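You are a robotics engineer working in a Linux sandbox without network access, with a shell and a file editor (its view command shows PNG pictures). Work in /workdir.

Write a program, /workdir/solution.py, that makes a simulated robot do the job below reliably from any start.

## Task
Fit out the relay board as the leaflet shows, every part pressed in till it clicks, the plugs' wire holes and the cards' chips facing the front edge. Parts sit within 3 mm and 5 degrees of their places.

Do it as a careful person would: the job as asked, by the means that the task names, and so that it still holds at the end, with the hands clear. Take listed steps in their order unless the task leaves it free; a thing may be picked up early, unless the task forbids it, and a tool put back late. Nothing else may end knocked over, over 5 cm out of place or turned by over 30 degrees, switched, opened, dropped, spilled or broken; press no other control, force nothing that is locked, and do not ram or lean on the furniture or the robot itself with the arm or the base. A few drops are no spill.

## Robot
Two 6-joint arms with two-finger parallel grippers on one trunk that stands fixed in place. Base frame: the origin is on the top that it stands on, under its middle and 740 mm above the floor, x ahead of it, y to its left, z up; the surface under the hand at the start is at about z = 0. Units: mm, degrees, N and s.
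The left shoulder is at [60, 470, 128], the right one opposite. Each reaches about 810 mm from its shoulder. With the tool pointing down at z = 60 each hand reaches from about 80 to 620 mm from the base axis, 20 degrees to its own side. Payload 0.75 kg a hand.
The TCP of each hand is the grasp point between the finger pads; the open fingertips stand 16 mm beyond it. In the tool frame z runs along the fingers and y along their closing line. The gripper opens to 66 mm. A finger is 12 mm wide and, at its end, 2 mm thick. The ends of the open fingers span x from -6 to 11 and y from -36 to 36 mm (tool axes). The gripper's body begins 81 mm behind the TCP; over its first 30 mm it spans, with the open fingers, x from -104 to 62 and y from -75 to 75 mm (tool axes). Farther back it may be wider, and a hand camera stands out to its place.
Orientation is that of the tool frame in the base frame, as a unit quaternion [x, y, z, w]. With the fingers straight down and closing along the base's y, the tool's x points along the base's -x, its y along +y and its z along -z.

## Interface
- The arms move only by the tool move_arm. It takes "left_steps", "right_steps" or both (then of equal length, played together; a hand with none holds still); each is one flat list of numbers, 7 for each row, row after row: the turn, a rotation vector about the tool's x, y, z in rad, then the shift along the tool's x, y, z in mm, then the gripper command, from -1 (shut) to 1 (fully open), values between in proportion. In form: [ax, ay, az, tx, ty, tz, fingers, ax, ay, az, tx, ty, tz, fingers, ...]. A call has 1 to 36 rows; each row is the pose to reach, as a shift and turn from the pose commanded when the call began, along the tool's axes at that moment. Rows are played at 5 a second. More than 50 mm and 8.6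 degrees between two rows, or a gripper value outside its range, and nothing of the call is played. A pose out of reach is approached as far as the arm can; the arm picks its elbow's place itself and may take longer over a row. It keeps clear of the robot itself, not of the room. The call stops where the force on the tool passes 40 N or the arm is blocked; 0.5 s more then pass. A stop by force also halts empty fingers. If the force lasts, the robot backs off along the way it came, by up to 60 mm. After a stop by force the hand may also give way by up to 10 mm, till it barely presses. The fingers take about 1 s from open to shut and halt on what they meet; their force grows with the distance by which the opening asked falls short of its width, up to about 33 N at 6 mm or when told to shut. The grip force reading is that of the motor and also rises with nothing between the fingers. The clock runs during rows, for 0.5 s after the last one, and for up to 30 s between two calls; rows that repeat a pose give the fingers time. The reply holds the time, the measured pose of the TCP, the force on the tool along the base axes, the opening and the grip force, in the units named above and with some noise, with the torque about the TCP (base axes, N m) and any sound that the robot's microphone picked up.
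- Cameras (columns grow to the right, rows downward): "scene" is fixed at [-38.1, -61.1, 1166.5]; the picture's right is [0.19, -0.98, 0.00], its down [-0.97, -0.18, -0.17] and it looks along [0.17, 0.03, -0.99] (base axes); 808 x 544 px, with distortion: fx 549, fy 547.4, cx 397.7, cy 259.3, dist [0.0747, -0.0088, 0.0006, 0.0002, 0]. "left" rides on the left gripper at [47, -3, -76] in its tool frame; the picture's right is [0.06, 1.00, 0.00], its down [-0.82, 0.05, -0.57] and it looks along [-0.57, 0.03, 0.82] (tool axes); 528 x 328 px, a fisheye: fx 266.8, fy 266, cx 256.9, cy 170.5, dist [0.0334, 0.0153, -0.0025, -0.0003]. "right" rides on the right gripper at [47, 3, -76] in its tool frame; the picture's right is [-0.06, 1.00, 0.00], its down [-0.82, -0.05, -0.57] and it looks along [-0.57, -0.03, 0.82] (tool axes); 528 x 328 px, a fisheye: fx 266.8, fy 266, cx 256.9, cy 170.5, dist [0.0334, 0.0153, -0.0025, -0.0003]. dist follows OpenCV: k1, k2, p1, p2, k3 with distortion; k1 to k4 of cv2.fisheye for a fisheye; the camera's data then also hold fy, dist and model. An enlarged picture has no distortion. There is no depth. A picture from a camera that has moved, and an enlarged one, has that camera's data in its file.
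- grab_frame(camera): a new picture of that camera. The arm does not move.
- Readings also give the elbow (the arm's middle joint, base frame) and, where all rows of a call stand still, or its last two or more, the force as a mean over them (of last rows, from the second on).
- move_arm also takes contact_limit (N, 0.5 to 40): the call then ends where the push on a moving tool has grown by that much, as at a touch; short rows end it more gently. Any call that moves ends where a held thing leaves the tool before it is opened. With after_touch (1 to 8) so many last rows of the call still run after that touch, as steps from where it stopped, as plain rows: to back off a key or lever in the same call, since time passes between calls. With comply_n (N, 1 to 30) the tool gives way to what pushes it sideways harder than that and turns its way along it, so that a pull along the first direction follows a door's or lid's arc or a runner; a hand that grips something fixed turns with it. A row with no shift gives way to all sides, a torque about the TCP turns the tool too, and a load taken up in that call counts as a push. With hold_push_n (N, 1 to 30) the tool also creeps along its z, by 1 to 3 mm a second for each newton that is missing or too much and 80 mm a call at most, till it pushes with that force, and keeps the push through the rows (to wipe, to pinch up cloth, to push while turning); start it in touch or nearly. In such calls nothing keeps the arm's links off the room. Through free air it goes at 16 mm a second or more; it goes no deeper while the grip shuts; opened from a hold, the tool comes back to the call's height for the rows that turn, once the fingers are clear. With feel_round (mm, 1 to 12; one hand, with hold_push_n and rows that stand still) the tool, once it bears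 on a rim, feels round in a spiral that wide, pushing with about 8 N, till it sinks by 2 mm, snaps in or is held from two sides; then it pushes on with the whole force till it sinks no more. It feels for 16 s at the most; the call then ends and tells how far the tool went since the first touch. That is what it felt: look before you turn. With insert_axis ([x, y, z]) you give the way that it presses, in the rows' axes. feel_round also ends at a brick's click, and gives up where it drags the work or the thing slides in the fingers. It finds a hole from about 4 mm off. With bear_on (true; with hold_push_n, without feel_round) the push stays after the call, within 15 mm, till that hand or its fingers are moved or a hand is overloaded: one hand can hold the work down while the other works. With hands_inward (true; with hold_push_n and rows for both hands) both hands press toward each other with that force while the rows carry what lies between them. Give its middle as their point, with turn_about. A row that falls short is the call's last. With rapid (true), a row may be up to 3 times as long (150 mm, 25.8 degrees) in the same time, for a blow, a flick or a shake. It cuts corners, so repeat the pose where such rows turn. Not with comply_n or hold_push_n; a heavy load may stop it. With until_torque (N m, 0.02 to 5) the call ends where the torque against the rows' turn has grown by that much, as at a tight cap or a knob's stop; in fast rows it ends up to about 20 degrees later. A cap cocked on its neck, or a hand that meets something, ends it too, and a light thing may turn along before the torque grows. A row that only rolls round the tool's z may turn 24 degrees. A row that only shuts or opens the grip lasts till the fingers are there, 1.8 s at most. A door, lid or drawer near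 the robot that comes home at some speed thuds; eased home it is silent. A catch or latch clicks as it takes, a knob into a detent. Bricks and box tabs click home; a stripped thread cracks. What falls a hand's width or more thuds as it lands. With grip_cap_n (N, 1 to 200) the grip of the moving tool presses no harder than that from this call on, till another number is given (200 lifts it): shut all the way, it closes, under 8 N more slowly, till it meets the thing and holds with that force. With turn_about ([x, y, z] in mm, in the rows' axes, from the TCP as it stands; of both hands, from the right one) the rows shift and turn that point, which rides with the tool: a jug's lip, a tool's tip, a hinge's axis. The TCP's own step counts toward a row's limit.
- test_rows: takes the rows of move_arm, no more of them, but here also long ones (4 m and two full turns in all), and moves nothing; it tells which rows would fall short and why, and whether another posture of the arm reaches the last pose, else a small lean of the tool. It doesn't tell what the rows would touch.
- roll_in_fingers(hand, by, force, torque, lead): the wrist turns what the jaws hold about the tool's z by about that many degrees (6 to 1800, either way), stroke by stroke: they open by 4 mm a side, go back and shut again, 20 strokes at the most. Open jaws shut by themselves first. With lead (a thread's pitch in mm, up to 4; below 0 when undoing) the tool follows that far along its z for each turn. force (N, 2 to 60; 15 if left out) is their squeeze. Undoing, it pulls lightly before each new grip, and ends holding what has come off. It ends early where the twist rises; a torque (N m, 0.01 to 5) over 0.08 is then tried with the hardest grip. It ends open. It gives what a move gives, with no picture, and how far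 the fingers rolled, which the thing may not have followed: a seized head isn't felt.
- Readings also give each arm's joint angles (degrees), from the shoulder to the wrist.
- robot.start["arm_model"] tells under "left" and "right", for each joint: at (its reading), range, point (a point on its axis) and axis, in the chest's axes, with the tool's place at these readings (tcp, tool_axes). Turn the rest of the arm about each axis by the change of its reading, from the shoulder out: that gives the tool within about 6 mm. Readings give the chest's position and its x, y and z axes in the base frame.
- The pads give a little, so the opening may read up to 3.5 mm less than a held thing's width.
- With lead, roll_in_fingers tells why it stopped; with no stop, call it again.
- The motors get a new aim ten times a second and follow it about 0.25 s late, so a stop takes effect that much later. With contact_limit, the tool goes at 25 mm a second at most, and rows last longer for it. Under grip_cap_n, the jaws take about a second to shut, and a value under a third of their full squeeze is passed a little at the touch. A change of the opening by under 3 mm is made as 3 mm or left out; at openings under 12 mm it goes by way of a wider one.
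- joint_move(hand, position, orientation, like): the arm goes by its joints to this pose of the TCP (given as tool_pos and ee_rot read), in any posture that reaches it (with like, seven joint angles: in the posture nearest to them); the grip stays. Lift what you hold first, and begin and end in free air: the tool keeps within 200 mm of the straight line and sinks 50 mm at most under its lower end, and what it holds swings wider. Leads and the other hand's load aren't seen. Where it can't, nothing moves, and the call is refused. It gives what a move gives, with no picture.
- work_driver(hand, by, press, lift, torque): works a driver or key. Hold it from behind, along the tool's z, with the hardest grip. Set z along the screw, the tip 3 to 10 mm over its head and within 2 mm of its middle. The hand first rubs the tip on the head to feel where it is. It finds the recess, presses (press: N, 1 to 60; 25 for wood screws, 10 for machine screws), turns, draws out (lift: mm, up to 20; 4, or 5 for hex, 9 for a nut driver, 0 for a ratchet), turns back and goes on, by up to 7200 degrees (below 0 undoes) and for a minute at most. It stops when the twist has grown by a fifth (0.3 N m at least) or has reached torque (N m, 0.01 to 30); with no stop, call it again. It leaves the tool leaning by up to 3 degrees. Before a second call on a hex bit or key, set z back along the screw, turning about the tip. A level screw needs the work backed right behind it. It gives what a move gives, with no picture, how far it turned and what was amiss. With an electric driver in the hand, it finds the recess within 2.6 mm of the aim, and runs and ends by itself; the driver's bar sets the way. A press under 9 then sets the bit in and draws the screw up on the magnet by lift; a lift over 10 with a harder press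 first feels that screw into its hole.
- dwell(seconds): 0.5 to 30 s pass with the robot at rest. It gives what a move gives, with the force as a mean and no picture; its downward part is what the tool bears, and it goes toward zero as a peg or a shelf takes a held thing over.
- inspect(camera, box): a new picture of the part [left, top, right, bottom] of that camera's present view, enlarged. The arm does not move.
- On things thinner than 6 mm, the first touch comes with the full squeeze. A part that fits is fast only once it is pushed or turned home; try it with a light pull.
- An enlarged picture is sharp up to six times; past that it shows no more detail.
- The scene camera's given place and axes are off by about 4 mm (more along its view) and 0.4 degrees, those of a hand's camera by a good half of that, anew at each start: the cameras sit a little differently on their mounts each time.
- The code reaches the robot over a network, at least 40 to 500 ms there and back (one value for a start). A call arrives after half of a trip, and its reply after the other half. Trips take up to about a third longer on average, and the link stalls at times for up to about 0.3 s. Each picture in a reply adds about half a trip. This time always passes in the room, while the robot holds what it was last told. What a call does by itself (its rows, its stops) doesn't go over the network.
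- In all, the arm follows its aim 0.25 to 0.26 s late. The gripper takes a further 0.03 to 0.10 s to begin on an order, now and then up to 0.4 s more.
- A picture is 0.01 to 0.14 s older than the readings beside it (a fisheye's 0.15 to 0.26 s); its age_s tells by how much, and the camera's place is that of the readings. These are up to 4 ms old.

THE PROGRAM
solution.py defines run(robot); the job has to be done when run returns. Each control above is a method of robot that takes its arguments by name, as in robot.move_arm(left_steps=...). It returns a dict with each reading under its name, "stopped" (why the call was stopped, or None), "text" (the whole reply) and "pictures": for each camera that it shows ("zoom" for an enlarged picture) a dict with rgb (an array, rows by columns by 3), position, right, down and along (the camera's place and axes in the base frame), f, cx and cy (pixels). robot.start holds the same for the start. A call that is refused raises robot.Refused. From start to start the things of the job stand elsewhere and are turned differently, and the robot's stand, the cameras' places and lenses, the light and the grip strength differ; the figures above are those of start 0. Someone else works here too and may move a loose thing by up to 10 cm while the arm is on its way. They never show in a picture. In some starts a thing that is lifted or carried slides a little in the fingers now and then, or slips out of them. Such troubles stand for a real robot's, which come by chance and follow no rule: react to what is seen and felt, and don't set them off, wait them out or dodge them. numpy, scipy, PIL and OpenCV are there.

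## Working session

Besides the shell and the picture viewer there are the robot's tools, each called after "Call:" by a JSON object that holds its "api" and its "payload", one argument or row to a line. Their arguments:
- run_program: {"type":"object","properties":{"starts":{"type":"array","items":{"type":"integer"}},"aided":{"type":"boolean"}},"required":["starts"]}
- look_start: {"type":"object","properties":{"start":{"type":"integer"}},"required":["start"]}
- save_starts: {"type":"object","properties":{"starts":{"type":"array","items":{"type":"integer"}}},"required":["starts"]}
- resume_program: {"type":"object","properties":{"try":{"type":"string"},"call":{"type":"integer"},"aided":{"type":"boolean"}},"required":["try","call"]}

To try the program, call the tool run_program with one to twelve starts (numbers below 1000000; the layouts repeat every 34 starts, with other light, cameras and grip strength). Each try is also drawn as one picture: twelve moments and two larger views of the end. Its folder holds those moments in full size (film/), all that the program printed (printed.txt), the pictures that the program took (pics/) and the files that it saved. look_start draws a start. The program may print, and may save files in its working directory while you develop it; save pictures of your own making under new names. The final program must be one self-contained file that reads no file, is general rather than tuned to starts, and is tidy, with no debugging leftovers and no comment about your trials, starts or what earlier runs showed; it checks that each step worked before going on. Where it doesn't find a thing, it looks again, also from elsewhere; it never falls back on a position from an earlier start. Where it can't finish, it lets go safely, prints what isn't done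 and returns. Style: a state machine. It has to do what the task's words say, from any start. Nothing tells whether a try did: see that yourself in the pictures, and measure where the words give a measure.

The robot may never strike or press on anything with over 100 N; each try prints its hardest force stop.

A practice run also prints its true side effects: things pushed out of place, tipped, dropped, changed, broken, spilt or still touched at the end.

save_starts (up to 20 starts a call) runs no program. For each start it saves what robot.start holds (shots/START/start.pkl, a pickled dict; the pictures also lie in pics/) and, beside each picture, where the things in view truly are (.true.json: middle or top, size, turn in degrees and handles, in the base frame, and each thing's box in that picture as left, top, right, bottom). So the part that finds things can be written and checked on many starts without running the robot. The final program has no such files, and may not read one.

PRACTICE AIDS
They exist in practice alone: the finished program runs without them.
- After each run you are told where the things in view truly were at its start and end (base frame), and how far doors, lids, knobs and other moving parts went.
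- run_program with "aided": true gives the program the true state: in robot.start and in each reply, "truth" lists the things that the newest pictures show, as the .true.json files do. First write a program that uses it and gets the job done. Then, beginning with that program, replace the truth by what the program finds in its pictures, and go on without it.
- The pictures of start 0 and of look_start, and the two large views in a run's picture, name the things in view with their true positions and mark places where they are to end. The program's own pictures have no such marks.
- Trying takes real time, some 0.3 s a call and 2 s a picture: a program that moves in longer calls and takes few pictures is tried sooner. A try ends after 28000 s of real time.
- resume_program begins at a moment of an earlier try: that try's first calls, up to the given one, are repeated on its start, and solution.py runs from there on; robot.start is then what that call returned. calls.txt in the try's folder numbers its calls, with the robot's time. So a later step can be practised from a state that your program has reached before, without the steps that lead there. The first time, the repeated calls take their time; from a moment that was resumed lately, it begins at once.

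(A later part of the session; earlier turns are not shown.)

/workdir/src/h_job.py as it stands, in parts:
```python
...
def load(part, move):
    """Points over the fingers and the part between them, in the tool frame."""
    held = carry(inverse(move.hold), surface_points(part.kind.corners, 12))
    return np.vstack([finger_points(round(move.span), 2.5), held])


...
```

Call:
{"api": "run_program", "payload": {
  "starts": [340,341,342,343,344,345,346,347,348,349,350,351]
}}

```text
start 340: the program ran to its end; ended at 1626 s after 1048 calls; force stops 0; side effects: none; picture: runs/025_start340/film.png
truly, at the start (base frame, mm): blue relay middle [114.0, 207.0, 17.0], turned -119.0 degrees; orange relay middle [151.0, 316.0, 11.0], turned 10.0 degrees; orange relay middle [259.0, 277.0, 17.0], turned -115.0 degrees; blue relay middle [338.0, 493.0, 17.0], turned -83.0 degrees; pink fuse middle [231.0, 337.0, 7.0], turned 93.0 degrees; green fuse middle [341.0, 260.0, 7.0], turned -127.0 degrees; red fuse middle [66.0, 265.0, 7.0], turned -147.0 degrees; yellow fuse middle [378.0, 450.0, 7.0], turned -65.0 degrees; three-way terminal plug middle [238.0, -156.0, 9.0], turned -134.0 degrees; five-way terminal plug middle [70.0, -305.0, 13.0], turned -129.0 degrees; two-way terminal plug middle [193.0, -173.0, 13.0], turned -86.0 degrees; four-way terminal plug middle [101.0, -214.0, 9.0], turned -161.0 degrees; green control card middle [247.0, -227.0, 23.0], turned -95.0 degrees; blue network card middle [359.0, -199.0, 23.0], turned -112.0 degrees; silver converter middle [84.0, -134.0, 10.0], turned -176.0 degrees; heat sink middle [435.0, 399.0, 12.0], turned -33.0 degrees
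truly, at the end (base frame, mm): blue relay middle [282.0, 166.0, 43.0], turned 90.0 degrees; orange relay middle [282.0, 56.0, 43.0], turned 90.0 degrees; orange relay middle [282.0, 111.0, 43.0], turned 90.0 degrees; blue relay middle [282.0, 1.0, 43.0], turned -90.0 degrees; pink fuse middle [232.0, 166.0, 39.0], turned 90.0 degrees; green fuse middle [232.0, 111.0, 39.0], turned 90.0 degrees; red fuse middle [232.0, 56.0, 39.0], turned 90.0 degrees; yellow fuse middle [232.0, 1.0, 39.0], turned 90.0 degrees; three-way terminal plug middle [182.0, 166.0, 38.0], turned -90.0 degrees; five-way terminal plug middle [182.0, 111.0, 38.0], turned -90.0 degrees; two-way terminal plug middle [182.0, 56.0, 38.0], turned -91.0 degrees; four-way terminal plug middle [182.0, 1.0, 38.0], turned -91.0 degrees; green control card middle [313.0, -58.0, 49.0], turned -90.0 degrees; blue network card middle [238.0, -58.0, 49.0], turned -90.0 degrees; silver converter middle [333.0, 25.0, 35.0], turned -89.0 degrees; heat sink middle [333.0, 102.0, 41.0], turned 90.0 degrees
All parts are in.

start 341: the program ran to its end; ended at 1994 s after 1184 calls; force stops 0; side effects: none; picture: runs/025_start341/film.png
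truly, at the start (base frame, mm): blue relay middle [197.0, 205.0, 11.0], turned -93.0 degrees; orange relay middle [342.0, 290.0, 17.0], turned -105.0 degrees; orange relay middle [268.0, 278.0, 11.0], turned -111.0 degrees; blue relay middle [260.0, 483.0, 11.0], turned 99.0 degrees; pink fuse middle [14.0, 280.0, 7.0], turned -36.0 degrees; green fuse middle [500.0, 359.0, 7.0], turned 70.0 degrees; red fuse middle [137.0, 364.0, 7.0], turned 131.0 degrees; yellow fuse middle [412.0, 290.0, 7.0], turned 166.0 degrees; three-way terminal plug middle [132.0, -172.0, 9.0], turned -122.0 degrees; five-way terminal plug middle [139.0, -322.0, 9.0], turned -85.0 degrees; two-way terminal plug middle [202.0, -205.0, 13.0], turned -88.0 degrees; four-way terminal plug middle [229.0, -329.0, 13.0], turned -136.0 degrees; green control card middle [329.0, -272.0, 23.0], turned -106.0 degrees; blue network card middle [302.0, -356.0, 5.0], turned 132.0 degrees; silver converter middle [394.0, -282.0, 10.0], turned -10.0 degrees; heat sink middle [308.0, 368.0, 12.0], turned 109.0 degrees
truly, at the end (base frame, mm): blue relay middle [332.0, 116.0, 43.0], turned 90.0 degrees; orange relay middle [332.0, 61.0, 43.0], turned -90.0 degrees; orange relay middle [332.0, 6.0, 43.0], turned 90.0 degrees; blue relay middle [332.0, -49.0, 43.0], turned -90.0 degrees; pink fuse middle [282.0, 116.0, 39.0], turned 90.0 degrees; green fuse middle [282.0, 61.0, 39.0], turned 90.0 degrees; red fuse middle [282.0, 6.0, 39.0], turned 90.0 degrees; yellow fuse middle [282.0, -49.0, 39.0], turned -90.0 degrees; three-way terminal plug middle [232.0, 116.0, 38.0], turned -90.0 degrees; five-way terminal plug middle [232.0, 61.0, 38.0], turned -90.0 degrees; two-way terminal plug middle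 [232.0, 6.0, 38.0], turned -90.0 degrees; four-way terminal plug middle [232.0, -49.0, 38.0], turned -90.0 degrees; green control card middle [363.0, -108.0, 49.0], turned -90.0 degrees; blue network card middle [288.0, -108.0, 49.0], turned -90.0 degrees; silver converter middle [383.0, -25.0, 35.0], turned 90.0 degrees; heat sink middle [383.0, 112.0, 41.0], turned 90.0 degrees
All parts are in.

start 342: the program ran to its end; ended at 2204 s after 1276 calls; force stops 0; side effects: none; picture: runs/025_start342/film.png
truly, at the start (base frame, mm): blue relay middle [159.0, 200.0, 17.0], turned -121.0 degrees; orange relay middle [307.0, 244.0, 17.0], turned -79.0 degrees; orange relay middle [179.0, 365.0, 17.0], turned -93.0 degrees; blue relay middle [345.0, 496.0, 11.0], turned 164.0 degrees; pink fuse middle [109.0, 143.0, 7.0], turned 39.0 degrees; green fuse middle [69.0, 59.0, 7.0], turned -86.0 degrees; red fuse middle [387.0, 251.0, 7.0], turned 109.0 degrees; yellow fuse middle [133.0, 372.0, 7.0], turned -105.0 degrees; three-way terminal plug middle [318.0, -205.0, 13.0], turned -48.0 degrees; five-way terminal plug middle [284.0, -523.0, 9.0], turned 178.0 degrees; two-way terminal plug middle [187.0, -232.0, 13.0], turned -59.0 degrees; four-way terminal plug middle [99.0, -259.0, 9.0], turned -30.0 degrees; green control card middle [264.0, -216.0, 23.0], turned -73.0 degrees; blue network card middle [321.0, -305.0, 5.0], turned 108.0 degrees; silver converter middle [131.0, -97.0, 10.0], turned -14.0 degrees; heat sink middle [441.0, -2.0, 12.0], turned 96.0 degrees
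truly, at the end (base frame, mm): blue relay middle [332.0, 116.0, 43.0], turned 90.0 degrees; orange relay middle [332.0, 61.0, 43.0], turned -90.0 degrees; orange relay middle [332.0, 6.0, 43.0], turned 90.0 degrees; blue relay middle [332.0, -49.0, 43.0], turned 90.0 degrees; pink fuse middle [282.0, 116.0, 39.0], turned -90.0 degrees; green fuse middle [282.0, 61.0, 39.0], turned 90.0 degrees; red fuse middle [282.0, 6.0, 39.0], turned 90.0 degrees; yellow fuse middle [282.0, -49.0, 39.0], turned -90.0 degrees; three-way terminal plug middle [232.0, 116.0, 38.0], turned -90.0 degrees; five-way terminal plug middle [232.0, 61.0, 38.0], turned -90.0 degrees; two-way terminal plug middle [232.0, 6.0, 38.0], turned -90.0 degrees; four-way terminal plug middle [232.0, -49.0, 38.0], turned -90.0 degrees; green control card middle [363.0, -108.0, 49.0], turned -90.0 degrees; blue network card middle [288.0, -108.0, 49.0], turned -90.0 degrees; silver converter middle [383.0, -25.0, 35.0], turned -90.0 degrees; heat sink middle [383.0, 52.0, 41.0], turned 90.0 degrees
All parts are in.

start 343: the program ran to its end; ended at 1600 s after 1107 calls; force stops 0; side effects: none; picture: runs/025_start343/film.png
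truly, at the start (base frame, mm): blue relay middle [374.0, 112.0, 17.0], turned -69.0 degrees; orange relay middle [365.0, 165.0, 17.0], turned -91.0 degrees; orange relay middle [249.0, 192.0, 11.0], turned 159.0 degrees; blue relay middle [347.0, 410.0, 11.0], turned -94.0 degrees; pink fuse middle [457.0, 83.0, 7.0], turned -151.0 degrees; green fuse middle [245.0, 308.0, 7.0], turned 14.0 degrees; red fuse middle [84.0, -34.0, 7.0], turned 6.0 degrees; yellow fuse middle [320.0, 190.0, 7.0], turned -36.0 degrees; three-way terminal plug middle [211.0, -393.0, 13.0], turned -108.0 degrees; five-way terminal plug middle [202.0, -573.0, 9.0], turned -45.0 degrees; two-way terminal plug middle [80.0, -226.0, 8.0], turned -159.0 degrees; four-way terminal plug middle [131.0, -333.0, 13.0], turned -73.0 degrees; green control card middle [276.0, -350.0, 23.0], turned -94.0 degrees; blue network card middle [361.0, -427.0, 5.0], turned 30.0 degrees; silver converter middle [399.0, -328.0, 10.0], turned 50.0 degrees; heat sink middle [78.0, 335.0, 12.0], turned 80.0 degrees
truly, at the end (base frame, mm): blue relay middle [332.0, 16.0, 43.0], turned -90.0 degrees; orange relay middle [332.0, -39.0, 43.0], turned -90.0 degrees; orange relay middle [332.0, -94.0, 43.0], turned 90.0 degrees; blue relay middle [332.0, -149.0, 43.0], turned 90.0 degrees; pink fuse middle [282.0, 16.0, 39.0], turned 90.0 degrees; green fuse middle [282.0, -39.0, 39.0], turned 90.0 degrees; red fuse middle [282.0, -94.0, 39.0], turned 90.0 degrees; yellow fuse middle [282.0, -149.0, 39.0], turned 90.0 degrees; three-way terminal plug middle [232.0, 16.0, 38.0], turned -90.0 degrees; five-way terminal plug middle [232.0, -39.0, 38.0], turned -90.0 degrees; two-way terminal plug middle [232.0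, -94.0, 38.0], turned -90.0 degrees; four-way terminal plug middle [233.0, -149.0, 38.0], turned -90.0 degrees; green control card middle [363.0, -208.0, 49.0], turned -90.0 degrees; blue network card middle [288.0, -208.0, 49.0], turned -90.0 degrees; silver converter middle [383.0, -125.0, 35.0], turned -90.0 degrees; heat sink middle [383.0, -48.0, 41.0], turned 90.0 degrees
All parts are in.

start 344: the program ran to its end; ended at 1817 s after 1139 calls; force stops 0; side effects: none; picture: runs/025_start344/film.png
truly, at the start (base frame, mm): blue relay middle [159.0, 122.0, 17.0], turned -90.0 degrees; orange relay middle [416.0, 305.0, 11.0], turned 137.0 degrees; orange relay middle [233.0, 357.0, 17.0], turned -76.0 degrees; blue relay middle [278.0, 417.0, 11.0], turned 34.0 degrees; pink fuse middle [85.0, 119.0, 7.0], turned -4.0 degrees; green fuse middle [484.0, 276.0, 7.0], turned 33.0 degrees; red fuse middle [33.0, 305.0, 7.0], turned -131.0 degrees; yellow fuse middle [278.0, 230.0, 7.0], turned 131.0 degrees; three-way terminal plug middle [142.0, -148.0, 9.0], turned 154.0 degrees; five-way terminal plug middle [185.0, -387.0, 9.0], turned -169.0 degrees; two-way terminal plug middle [232.0, -243.0, 8.0], turned 138.0 degrees; four-way terminal plug middle [120.0, -297.0, 13.0], turned -114.0 degrees; green control card middle [310.0, -228.0, 5.0], turned -82.0 degrees; blue network card middle [410.0, -316.0, 23.0], turned -64.0 degrees; silver converter middle [402.0, -244.0, 10.0], turned 97.0 degrees; heat sink middle [438.0, 214.0, 12.0], turned -76.0 degrees
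truly, at the end (base frame, mm): blue relay middle [332.0, 116.0, 43.0], turned -90.0 degrees; orange relay middle [332.0, 6.0, 43.0], turned 90.0 degrees; orange relay middle [332.0, 61.0, 43.0], turned -90.0 degrees; blue relay middle [332.0, -49.0, 43.0], turned -90.0 degrees; pink fuse middle [282.0, 116.0, 39.0], turned 90.0 degrees; green fuse middle [282.0, 61.0, 39.0], turned 90.0 degrees; red fuse middle [282.0, 6.0, 39.0], turned 90.0 degrees; yellow fuse middle [282.0, -49.0, 39.0], turned 90.0 degrees; three-way terminal plug middle [232.0, 116.0, 38.0], turned -90.0 degrees; five-way terminal plug middle [232.0, 61.0, 38.0], turned -90.0 degrees; two-way terminal plug middle [232.0, 6.0, 38.0], turned -90.0 degrees; four-way terminal plug middle [232.0, -49.0, 38.0], turned -90.0 degrees; green control card middle [363.0, -108.0, 49.0], turned -90.0 degrees; blue network card middle [288.0, -108.0, 49.0], turned -90.0 degrees; silver converter middle [383.0, -25.0, 35.0], turned -90.0 degrees; heat sink middle [383.0, 112.0, 41.0], turned 90.0 degrees
All parts are in.

start 345: the program ran to its end; ended at 1613 s after 998 calls; force stops 0; side effects: none; picture: runs/025_start345/film.png
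truly, at the start (base frame, mm): blue relay middle [304.0, 130.0, 17.0], turned -74.0 degrees; orange relay middle [223.0, 177.0, 17.0], turned -114.0 degrees; orange relay middle [388.0, 262.0, 11.0], turned 106.0 degrees; blue relay middle [254.0, 298.0, 11.0], turned -44.0 degrees; pink fuse middle [431.0, 165.0, 7.0], turned -39.0 degrees; green fuse middle [68.0, 74.0, 7.0], turned 95.0 degrees; red fuse middle [34.0, 298.0, 7.0], turned -77.0 degrees; yellow fuse middle [452.0, -93.0, 7.0], turned 30.0 degrees; three-way terminal plug middle [128.0, -270.0, 13.0], turned -60.0 degrees; five-way terminal plug middle [285.0, -523.0, 13.0], turned -73.0 degrees; two-way terminal plug middle [159.0, -218.0, 13.0], turned -80.0 degrees; four-way terminal plug middle [250.0, -409.0, 9.0], turned 97.0 degrees; green control card middle [267.0, -328.0, 23.0], turned -80.0 degrees; blue network card middle [171.0, -330.0, 23.0], turned -111.0 degrees; silver converter middle [101.0, -141.0, 10.0], turned -103.0 degrees; heat sink middle [161.0, 258.0, 12.0], turned -179.0 degrees
truly, at the end (base frame, mm): blue relay middle [332.0, 16.0, 43.0], turned 90.0 degrees; orange relay middle [332.0, -39.0, 43.0], turned 90.0 degrees; orange relay middle [332.0, -94.0, 43.0], turned 90.0 degrees; blue relay middle [332.0, -149.0, 43.0], turned 90.0 degrees; pink fuse middle [282.0, 16.0, 39.0], turned 90.0 degrees; green fuse middle [282.0, -39.0, 39.0], turned 90.0 degrees; red fuse middle [282.0, -94.0, 39.0], turned 90.0 degrees; yellow fuse middle [282.0, -149.0, 39.0], turned 90.0 degrees; three-way terminal plug middle [232.0, 16.0, 38.0], turned -90.0 degrees; five-way terminal plug middle [232.0, -39.0, 38.0], turned -90.0 degrees; two-way terminal plug middle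 [232.0, -94.0, 38.0], turned -90.0 degrees; four-way terminal plug middle [232.0, -149.0, 38.0], turned -90.0 degrees; green control card middle [363.0, -208.0, 49.0], turned -90.0 degrees; blue network card middle [288.0, -208.0, 49.0], turned -90.0 degrees; silver converter middle [383.0, -125.0, 35.0], turned 90.0 degrees; heat sink middle [383.0, -48.0, 41.0], turned 90.0 degrees
All parts are in.

start 346: the program ran to its end; ended at 1700 s after 1130 calls; force stops 0; side effects: none; picture: runs/025_start346/film.png
truly, at the start (base frame, mm): blue relay middle [145.0, 178.0, 17.0], turned -69.0 degrees; orange relay middle [196.0, 280.0, 11.0], turned -127.0 degrees; orange relay middle [303.0, 335.0, 11.0], turned -75.0 degrees; blue relay middle [380.0, 498.0, 11.0], turned 27.0 degrees; pink fuse middle [506.0, 273.0, 7.0], turned 165.0 degrees; green fuse middle [451.0, 186.0, 7.0], turned -133.0 degrees; red fuse middle [275.0, 210.0, 7.0], turned -147.0 degrees; yellow fuse middle [388.0, 362.0, 7.0], turned -52.0 degrees; three-way terminal plug middle [178.0, -279.0, 13.0], turned -52.0 degrees; five-way terminal plug middle [87.0, -275.0, 13.0], turned -122.0 degrees; two-way terminal plug middle [92.0, -97.0, 13.0], turned -92.0 degrees; four-way terminal plug middle [285.0, -346.0, 9.0], turned -116.0 degrees; green control card middle [339.0, -267.0, 5.0], turned -99.0 degrees; blue network card middle [159.0, -188.0, 23.0], turned -64.0 degrees; silver converter middle [252.0, -505.0, 10.0], turned 104.0 degrees; heat sink middle [381.0, 413.0, 12.0], turned -3.0 degrees
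truly, at the end (base frame, mm): blue relay middle [332.0, 116.0, 43.0], turned -90.0 degrees; orange relay middle [332.0, 61.0, 43.0], turned 90.0 degrees; orange relay middle [332.0, 6.0, 43.0], turned 90.0 degrees; blue relay middle [332.0, -49.0, 43.0], turned 90.0 degrees; pink fuse middle [282.0, 116.0, 39.0], turned 90.0 degrees; green fuse middle [282.0, 61.0, 39.0], turned 90.0 degrees; red fuse middle [282.0, 6.0, 39.0], turned 90.0 degrees; yellow fuse middle [282.0, -49.0, 39.0], turned -90.0 degrees; three-way terminal plug middle [232.0, 116.0, 38.0], turned -90.0 degrees; five-way terminal plug middle [232.0, 61.0, 38.0], turned -90.0 degrees; two-way terminal plug middle [232.0, 6.0, 38.0], turned -90.0 degrees; four-way terminal plug middle [232.0, -49.0, 38.0], turned -90.0 degrees; green control card middle [363.0, -108.0, 49.0], turned -90.0 degrees; blue network card middle [288.0, -108.0, 49.0], turned -90.0 degrees; silver converter middle [383.0, -25.0, 35.0], turned -90.0 degrees; heat sink middle [383.0, 52.0, 41.0], turned 90.0 degrees
All parts are in.

start 347: the program ran to its end; ended at 1682 s after 1111 calls; force stops 0; side effects: none; picture: runs/025_start347/film.png
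truly, at the start (base frame, mm): blue relay middle [161.0, 108.0, 17.0], turned -54.0 degrees; orange relay middle [183.0, 172.0, 17.0], turned -121.0 degrees; orange relay middle [227.0, 240.0, 17.0], turned -97.0 degrees; blue relay middle [332.0, 283.0, 17.0], turned -92.0 degrees; pink fuse middle [338.0, 146.0, 7.0], turned -42.0 degrees; green fuse middle [390.0, 181.0, 7.0], turned 85.0 degrees; red fuse middle [114.0, 3.0, 7.0], turned 157.0 degrees; yellow fuse middle [406.0, 105.0, 7.0], turned -54.0 degrees; three-way terminal plug middle [66.0, -321.0, 13.0], turned -78.0 degrees; five-way terminal plug middle [289.0, -530.0, 9.0], turned -63.0 degrees; two-way terminal plug middle [50.0, -207.0, 13.0], turned -97.0 degrees; four-way terminal plug middle [238.0, -324.0, 13.0], turned -88.0 degrees; green control card middle [228.0, -398.0, 5.0], turned -3.0 degrees; blue network card middle [115.0, -330.0, 23.0], turned -57.0 degrees; silver converter middle [299.0, -327.0, 10.0], turned 7.0 degrees; heat sink middle [170.0, 229.0, 12.0], turned -8.0 degrees
truly, at the end (base frame, mm): blue relay middle [282.0, 16.0, 43.0], turned -90.0 degrees; orange relay middle [282.0, -39.0, 43.0], turned 90.0 degrees; orange relay middle [282.0, -94.0, 43.0], turned 90.0 degrees; blue relay middle [282.0, -149.0, 43.0], turned -90.0 degrees; pink fuse middle [232.0, 16.0, 39.0], turned 90.0 degrees; green fuse middle [232.0, -39.0, 39.0], turned 90.0 degrees; red fuse middle [232.0, -94.0, 39.0], turned 90.0 degrees; yellow fuse middle [232.0, -149.0, 40.0], turned 90.0 degrees; three-way terminal plug middle [182.0, 16.0, 38.0], turned -90.0 degrees; five-way terminal plug middle [182.0, -39.0, 38.0], turned -90.0 degrees; two-way terminal plug middle [182.0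, -94.0, 38.0], turned -90.0 degrees; four-way terminal plug middle [182.0, -149.0, 38.0], turned -90.0 degrees; green control card middle [313.0, -208.0, 49.0], turned -90.0 degrees; blue network card middle [238.0, -208.0, 49.0], turned -90.0 degrees; silver converter middle [333.0, -125.0, 35.0], turned -90.0 degrees; heat sink middle [333.0, -48.0, 41.0], turned -90.0 degrees
All parts are in.

start 348: the program ran to its end; ended at 1606 s after 964 calls; force stops 0; side effects: none; picture: runs/025_start348/film.png
truly, at the start (base frame, mm): blue relay middle [250.0, 258.0, 17.0], turned -95.0 degrees; orange relay middle [202.0, 277.0, 17.0], turned -124.0 degrees; orange relay middle [245.0, 399.0, 17.0], turned -78.0 degrees; blue relay middle [404.0, 338.0, 17.0], turned -49.0 degrees; pink fuse middle [317.0, 324.0, 7.0], turned -141.0 degrees; green fuse middle [408.0, 282.0, 7.0], turned -88.0 degrees; red fuse middle [192.0, 361.0, 7.0], turned -157.0 degrees; yellow fuse middle [127.0, 203.0, 7.0], turned 68.0 degrees; three-way terminal plug middle [127.0, -201.0, 13.0], turned -99.0 degrees; five-way terminal plug middle [268.0, -425.0, 9.0], turned -110.0 degrees; two-way terminal plug middle [251.0, -176.0, 13.0], turned -82.0 degrees; four-way terminal plug middle [157.0, -300.0, 13.0], turned -138.0 degrees; green control card middle [370.0, -193.0, 23.0], turned -110.0 degrees; blue network card middle [285.0, -261.0, 5.0], turned 50.0 degrees; silver converter middle [155.0, -122.0, 10.0], turned 53.0 degrees; heat sink middle [357.0, 500.0, 12.0], turned -40.0 degrees
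truly, at the end (base frame, mm): blue relay middle [332.0, 166.0, 43.0], turned 90.0 degrees; orange relay middle [332.0, 111.0, 43.0], turned 90.0 degrees; orange relay middle [332.0, 56.0, 43.0], turned -90.0 degrees; blue relay middle [332.0, 1.0, 43.0], turned -90.0 degrees; pink fuse middle [282.0, 166.0, 39.0], turned 89.0 degrees; green fuse middle [282.0, 111.0, 39.0], turned 90.0 degrees; red fuse middle [282.0, 56.0, 39.0], turned 90.0 degrees; yellow fuse middle [282.0, 1.0, 39.0], turned 89.0 degrees; three-way terminal plug middle [232.0, 166.0, 38.0], turned -90.0 degrees; five-way terminal plug middle [232.0, 111.0, 38.0], turned -90.0 degrees; two-way terminal plug middle [232.0, 56.0, 38.0], turned -90.0 degrees; four-way terminal plug middle [232.0, 1.0, 38.0], turned -90.0 degrees; green control card middle [363.0, -58.0, 49.0], turned -90.0 degrees; blue network card middle [288.0, -58.0, 49.0], turned -90.0 degrees; silver converter middle [383.0, 25.0, 35.0], turned 90.0 degrees; heat sink middle [383.0, 102.0, 41.0], turned -90.0 degrees
All parts are in.

start 349: the program ran to its end; ended at 1558 s after 1114 calls; force stops 0; side effects: none; picture: runs/025_start349/film.png
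truly, at the start (base frame, mm): blue relay middle [344.0, 168.0, 11.0], turned 69.0 degrees; orange relay middle [283.0, 186.0, 17.0], turned -99.0 degrees; orange relay middle [293.0, 240.0, 11.0], turned -48.0 degrees; blue relay middle [158.0, 324.0, 17.0], turned -50.0 degrees; pink fuse middle [357.0, 368.0, 7.0], turned 3.0 degrees; green fuse middle [60.0, 65.0, 7.0], turned -60.0 degrees; red fuse middle [141.0, 97.0, 7.0], turned -148.0 degrees; yellow fuse middle [515.0, 251.0, 7.0], turned -14.0 degrees; three-way terminal plug middle [141.0, -204.0, 9.0], turned 73.0 degrees; five-way terminal plug middle [335.0, -451.0, 13.0], turned -133.0 degrees; two-way terminal plug middle [317.0, -274.0, 13.0], turned -102.0 degrees; four-way terminal plug middle [104.0, -319.0, 13.0], turned -96.0 degrees; green control card middle [280.0, -314.0, 23.0], turned -95.0 degrees; blue network card middle [381.0, -279.0, 23.0], turned -80.0 degrees; silver converter middle [156.0, -316.0, 10.0], turned -81.0 degrees; heat sink middle [432.0, 164.0, 12.0], turned 140.0 degrees
truly, at the end (base frame, mm): blue relay middle [332.0, -99.0, 43.0], turned -90.0 degrees; orange relay middle [332.0, 11.0, 43.0], turned -90.0 degrees; orange relay middle [332.0, -44.0, 43.0], turned -90.0 degrees; blue relay middle [332.0, 66.0, 43.0], turned -90.0 degrees; pink fuse middle [282.0, 66.0, 39.0], turned 90.0 degrees; green fuse middle [282.0, 11.0, 39.0], turned 89.0 degrees; red fuse middle [282.0, -44.0, 39.0], turned 90.0 degrees; yellow fuse middle [282.0, -99.0, 39.0], turned 90.0 degrees; three-way terminal plug middle [232.0, 66.0, 38.0], turned -90.0 degrees; five-way terminal plug middle [232.0, 11.0, 38.0], turned -90.0 degrees; two-way terminal plug middle [232.0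, -44.0, 38.0], turned -90.0 degrees; four-way terminal plug middle [232.0, -99.0, 38.0], turned -90.0 degrees; green control card middle [363.0, -158.0, 49.0], turned -90.0 degrees; blue network card middle [288.0, -158.0, 49.0], turned -90.0 degrees; silver converter middle [383.0, -75.0, 35.0], turned -91.0 degrees; heat sink middle [383.0, 2.0, 41.0], turned 90.0 degrees
All parts are in.

start 350: the program ran to its end; ended at 1667 s after 985 calls; force stops 0; side effects: none; picture: runs/025_start350/film.png
truly, at the start (base frame, mm): blue relay middle [154.0, 175.0, 17.0], turned -113.0 degrees; orange relay middle [360.0, 270.0, 17.0], turned -96.0 degrees; orange relay middle [311.0, 316.0, 17.0], turned -77.0 degrees; blue relay middle [221.0, 359.0, 17.0], turned -69.0 degrees; pink fuse middle [490.0, 238.0, 7.0], turned 59.0 degrees; green fuse middle [323.0, 377.0, 7.0], turned -108.0 degrees; red fuse middle [266.0, 433.0, 7.0], turned 124.0 degrees; yellow fuse middle [106.0, 60.0, 7.0], turned -146.0 degrees; three-way terminal plug middle [247.0, -320.0, 13.0], turned -66.0 degrees; five-way terminal plug middle [315.0, -455.0, 9.0], turned 103.0 degrees; two-way terminal plug middle [172.0, -188.0, 8.0], turned -20.0 degrees; four-way terminal plug middle [124.0, -301.0, 13.0], turned -74.0 degrees; green control card middle [303.0, -220.0, 23.0], turned -80.0 degrees; blue network card middle [341.0, -304.0, 23.0], turned -38.0 degrees; silver converter middle [90.0, -124.0, 10.0], turned -125.0 degrees; heat sink middle [233.0, 258.0, 12.0], turned -141.0 degrees
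truly, at the end (base frame, mm): blue relay middle [332.0, 116.0, 43.0], turned 90.0 degrees; orange relay middle [332.0, 61.0, 43.0], turned -90.0 degrees; orange relay middle [332.0, 6.0, 43.0], turned -90.0 degrees; blue relay middle [332.0, -49.0, 43.0], turned 90.0 degrees; pink fuse middle [282.0, 116.0, 39.0], turned 89.0 degrees; green fuse middle [282.0, 61.0, 39.0], turned 90.0 degrees; red fuse middle [282.0, 6.0, 39.0], turned 90.0 degrees; yellow fuse middle [282.0, -49.0, 39.0], turned 90.0 degrees; three-way terminal plug middle [232.0, 116.0, 38.0], turned -90.0 degrees; five-way terminal plug middle [232.0, 61.0, 38.0], turned -90.0 degrees; two-way terminal plug middle [232.0, 6.0, 38.0], turned -90.0 degrees; four-way terminal plug middle [232.0, -49.0, 38.0], turned -90.0 degrees; green control card middle [363.0, -108.0, 49.0], turned -90.0 degrees; blue network card middle [288.0, -108.0, 49.0], turned -90.0 degrees; silver converter middle [383.0, -25.0, 35.0], turned 90.0 degrees; heat sink middle [383.0, 112.0, 41.0], turned 90.0 degrees
All parts are in.

start 351: the program ran to its end; ended at 1537 s after 1049 calls; force stops 0; side effects: none; picture: runs/025_start351/film.png
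truly, at the start (base frame, mm): blue relay middle [305.0, 234.0, 17.0], turned -53.0 degrees; orange relay middle [280.0, 304.0, 17.0], turned -103.0 degrees; orange relay middle [141.0, 364.0, 17.0], turned -54.0 degrees; blue relay middle [227.0, 316.0, 11.0], turned -34.0 degrees; pink fuse middle [132.0, 232.0, 7.0], turned 72.0 degrees; green fuse middle [341.0, 364.0, 7.0], turned 13.0 degrees; red fuse middle [330.0, 299.0, 7.0], turned -68.0 degrees; yellow fuse middle [83.0, 11.0, 7.0], turned 175.0 degrees; three-way terminal plug middle [124.0, -227.0, 13.0], turned -98.0 degrees; five-way terminal plug middle [243.0, -532.0, 9.0], turned -128.0 degrees; two-way terminal plug middle [126.0, -181.0, 13.0], turned -65.0 degrees; four-way terminal plug middle [101.0, -283.0, 9.0], turned 68.0 degrees; green control card middle [203.0, -218.0, 23.0], turned -95.0 degrees; blue network card middle [351.0, -251.0, 5.0], turned -171.0 degrees; silver converter middle [47.0, -333.0, 10.0], turned -7.0 degrees; heat sink middle [79.0, 196.0, 12.0], turned -64.0 degrees
truly, at the end (base frame, mm): blue relay middle [282.0, 116.0, 43.0], turned -90.0 degrees; orange relay middle [282.0, 61.0, 43.0], turned 90.0 degrees; orange relay middle [282.0, 6.0, 43.0], turned 90.0 degrees; blue relay middle [282.0, -49.0, 43.0], turned -90.0 degrees; pink fuse middle [232.0, 116.0, 39.0], turned 90.0 degrees; green fuse middle [232.0, 61.0, 39.0], turned 90.0 degrees; red fuse middle [232.0, 6.0, 39.0], turned 90.0 degrees; yellow fuse middle [232.0, -49.0, 39.0], turned 90.0 degrees; three-way terminal plug middle [182.0, 116.0, 38.0], turned -90.0 degrees; five-way terminal plug middle [182.0, 61.0, 38.0], turned -90.0 degrees; two-way terminal plug middle [182.0,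 6.0, 38.0], turned -91.0 degrees; four-way terminal plug middle [182.0, -49.0, 38.0], turned -90.0 degrees; green control card middle [313.0, -108.0, 49.0], turned -90.0 degrees; blue network card middle [238.0, -108.0, 49.0], turned -90.0 degrees; silver converter middle [333.0, -25.0, 35.0], turned -90.0 degrees; heat sink middle [333.0, 112.0, 41.0], turned 90.0 degrees
All parts are in.
```

```bash
cd /workdir/runs; ls 025_start340 025_start340/film; ls 025_start340/pics | wc -l; sed -n 200,215p 025_start340/calls.txt | cut -c1-260; cat 025_start340/printed.txt; python -c "
from PIL import Image; import glob
for f in sorted(glob.glob('025_start340/film/*.png'))+['025_start340/film.png']: print(f, Image.open(f).size)"
```

```text
025_start340:
calls.txt
film
film.png
pics
printed.txt
solution.py

025_start340/film:
00_0s.png
01_42s.png
02_90s.png
03_153s.png
04_238s.png
05_378s.png
06_595s.png
07_736s.png
08_909s.png
09_1121s.png
10_1386s.png
11_1626s.png
488
200 275.9 s inspect
201 276.5 s test_rows
202 282.2 s move_arm
203 282.4 s inspect
204 282.6 s inspect
205 283.1 s test_rows
206 288.8 s move_arm
207 291.1 s move_arm
208 291.3 s inspect
209 291.8 s test_rows
210 295.7 s move_arm
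211 295.9 s inspect
212 296.4 s test_rows
213 298.9 s move_arm
214 299.1 s inspect
215 299.5 s test_rows
All parts are in.
025_start340/film/00_0s.png (640, 400)
025_start340/film/01_42s.png (640, 400)
025_start340/film/02_90s.png (640, 400)
025_start340/film/03_153s.png (640, 400)
025_start340/film/04_238s.png (640, 400)
025_start340/film/05_378s.png (640, 400)
025_start340/film/06_595s.png (640, 400)
025_start340/film/07_736s.png (640, 400)
025_start340/film/08_909s.png (640, 400)
025_start340/film/09_1121s.png (640, 400)
025_start340/film/10_1386s.png (640, 400)
025_start340/film/11_1626s.png (640, 400)
025_start340/film.png (1280, 1000)
```

View /workdir/runs/025_start342/film.png

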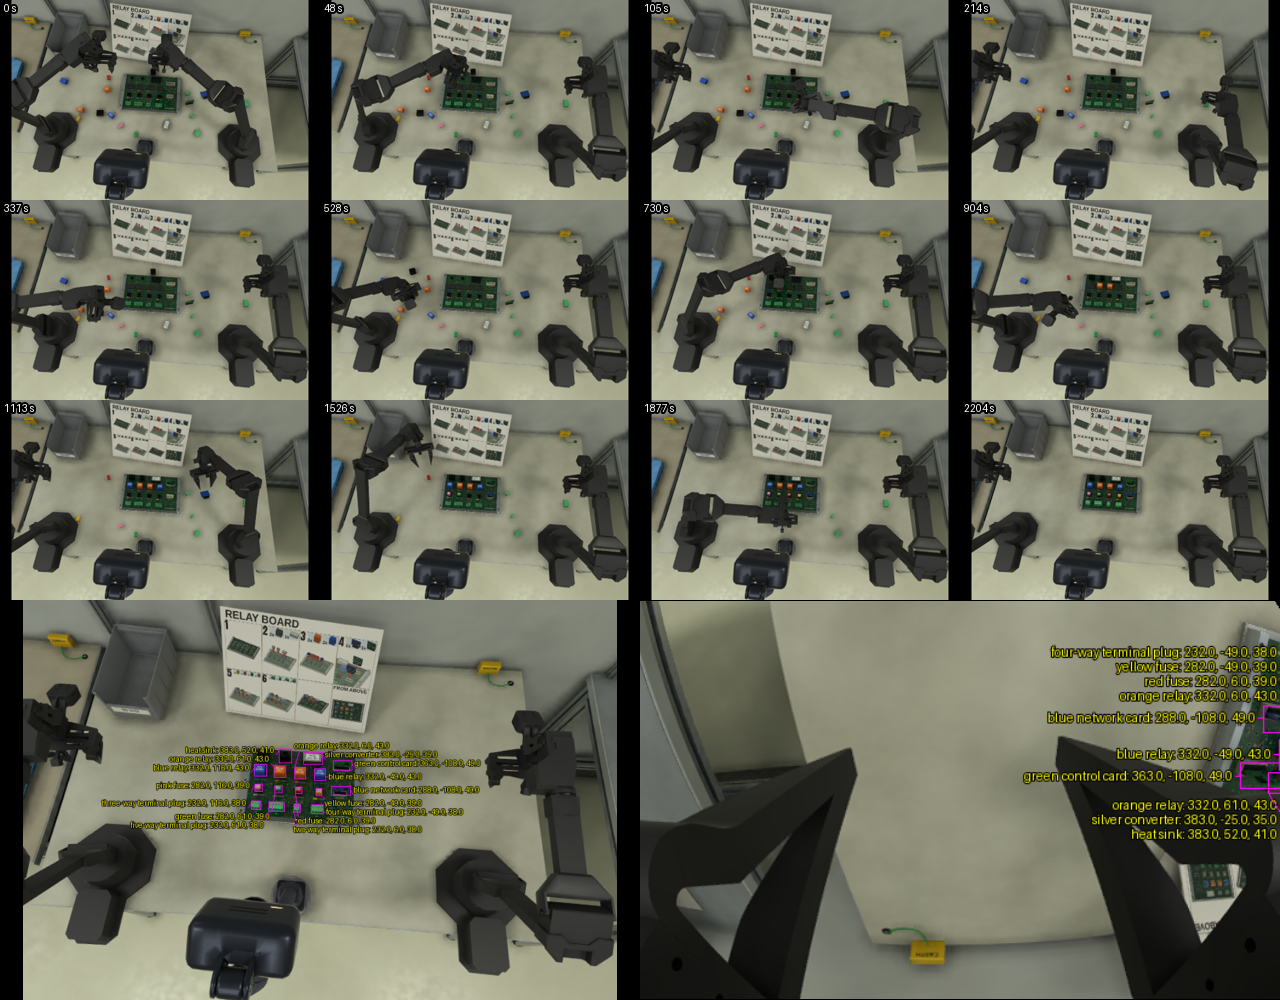

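```bash
cd /workdir; ls runs/025_start340/pics | head -12; ls runs/025_start340/pics | tail -4; f=$(ls runs/025_start340/pics/*.json | tail -1); cat $f | head -c 900; echo; for d in runs/025_*; do echo $d $(awk '{print $4}' $d/calls.txt | sort | uniq -c | tr '\n' ' '); done; cmp solution.py runs/025_start340/solution.py && echo same
```

```text
000_left.json
000_left.png
000_right.json
000_right.png
000_scene.json
000_scene.png
008_scene.json
008_scene.png
009_zoom.json
009_zoom.png
010_zoom.json
010_zoom.png
996_zoom.json
996_zoom.png
999_zoom.json
999_zoom.png
{"position": [236.1, 113.3, 176.1], "right": [0.0452, -0.9986, 0.0275], "down": [-0.7077, -0.0126, 0.7064], "along": [-0.7051, -0.0515, -0.7073], "f": 882.0, "cx": 244.8, "cy": 390.9, "age_s": 0.202}
runs/025_start340 28 grab_frame 213 inspect 19 joint_move 579 move_arm 209 test_rows
runs/025_start341 30 grab_frame 255 inspect 21 joint_move 649 move_arm 229 test_rows
runs/025_start342 31 grab_frame 269 inspect 19 joint_move 633 move_arm 324 test_rows
runs/025_start343 31 grab_frame 237 inspect 19 joint_move 591 move_arm 229 test_rows
runs/025_start344 31 grab_frame 251 inspect 19 joint_move 615 move_arm 223 test_rows
runs/025_start345 31 grab_frame 207 inspect 19 joint_move 544 move_arm 197 test_rows
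runs/025_start346 34 grab_frame 256 inspect 19 joint_move 600 move_arm 221 test_rows
runs/025_start347 31 grab_frame 249 inspect 20 joint_move 593 move_arm 218 test_rows
runs/025_start348 29 grab_frame 197 inspect 19 joint_move 526 move_arm 193 test_rows
runs/025_start349 31 grab_frame 245 inspect 20 joint_move 597 move_arm 221 test_rows
runs/025_start350 29 grab_frame 197 inspect 19 joint_move 542 move_arm 198 test_rows
runs/025_start351 30 grab_frame 221 inspect 20 joint_move 573 move_arm 205 test_rows
same
```

```bash
cd /workdir; cat > dev/hs.py <<'E'
import json,glob,numpy as np,cv2,sys
K1={340:(282,166),341:(332,116),342:(332,116),343:(332,16),344:(332,116),345:(332,16),346:(332,116),347:(282,16),348:(332,166),349:(332,66),350:(332,116),351:(282,116)}
tiles=[]
for s,(kx,ky) in K1.items():
    d=f'runs/025_start{s}';b=np.array([kx-25,ky-115,24.])
    pts=b+np.array([(76+dx,y+dy,z) for y in (111,51) for dx in (-12,12) for dy in (-15,15) for z in (0,35)])
    T={int(l.split()[0]):float(l.split()[1]) for l in open(d+'/calls.txt') if l[0].isdigit()}
    end=max(T);best=None
    for f in glob.glob(d+'/pics/*.json'):
        n=int(f.split('/')[-1].split('_')[0]);c=json.load(open(f))
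        if n<0.45*end or 'dist' in c or c['position'][2]>600: continue
        L=(pts-c['position'])@np.array([c['right'],c['down'],c['along']]).T
        if L[:,2].min()<30: continue
        p=L[:,:2]/L[:,2:]*c['f']+[c['cx'],c['cy']]
        im=f[:-5]+'.png'
        from PIL import Image
        w,h=Image.open(im).size
        inside=((p>0)&(p<[w,h])).all(1).mean()
        sc=inside+0.1*n/end
        if best is None or sc>best[0]: best=(sc,im,p,n,inside)
    sc,im,p,n,inside=best;I=cv2.imread(im)
    I=(255*(I/255.)**0.6).astype(np.uint8)
    k=400/max(I.shape[:2]);I=cv2.resize(I,None,fx=k,fy=k,interpolation=cv2.INTER_AREA)
    t=np.zeros((400,400,3),np.uint8);t[:I.shape[0],:I.shape[1]]=I
    cv2.putText(t,f'{s} call {n}/{end} {inside:.2f}',(4,16),0,0.5,(0,255,255),1);tiles.append(t)
cv2.imwrite('tmp/hs.png',np.vstack([np.hstack(tiles[i:i+4]) for i in (0,4,8)]))
tiles=[]
for s in K1:
    f=sorted(glob.glob(f'runs/025_start{s}/film/11_*'))[0];I=cv2.imread(f)
    hsv=cv2.cvtColor(I,cv2.COLOR_BGR2HSV);m=((hsv[...,0]>45)&(hsv[...,0]<85)&(hsv[...,1]>90)).astype(np.uint8);m[:110]=0
    v,u=np.nonzero(m);u,v=int(np.median(u)),int(np.median(v))
    t=cv2.resize(I[v-58:v+47,u-75:u+75],None,fx=3,fy=3,interpolation=cv2.INTER_CUBIC);t=(255*(t/255.)**0.6).astype(np.uint8)
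    cv2.putText(t,str(s),(4,16),0,0.6,(0,0,255),2);tiles.append(t)
cv2.imwrite('tmp/ends.png',np.vstack([np.hstack(tiles[i:i+3]) for i in (0,3,6,9)]))
E
python dev/hs.py
```

```text
(no output)
```

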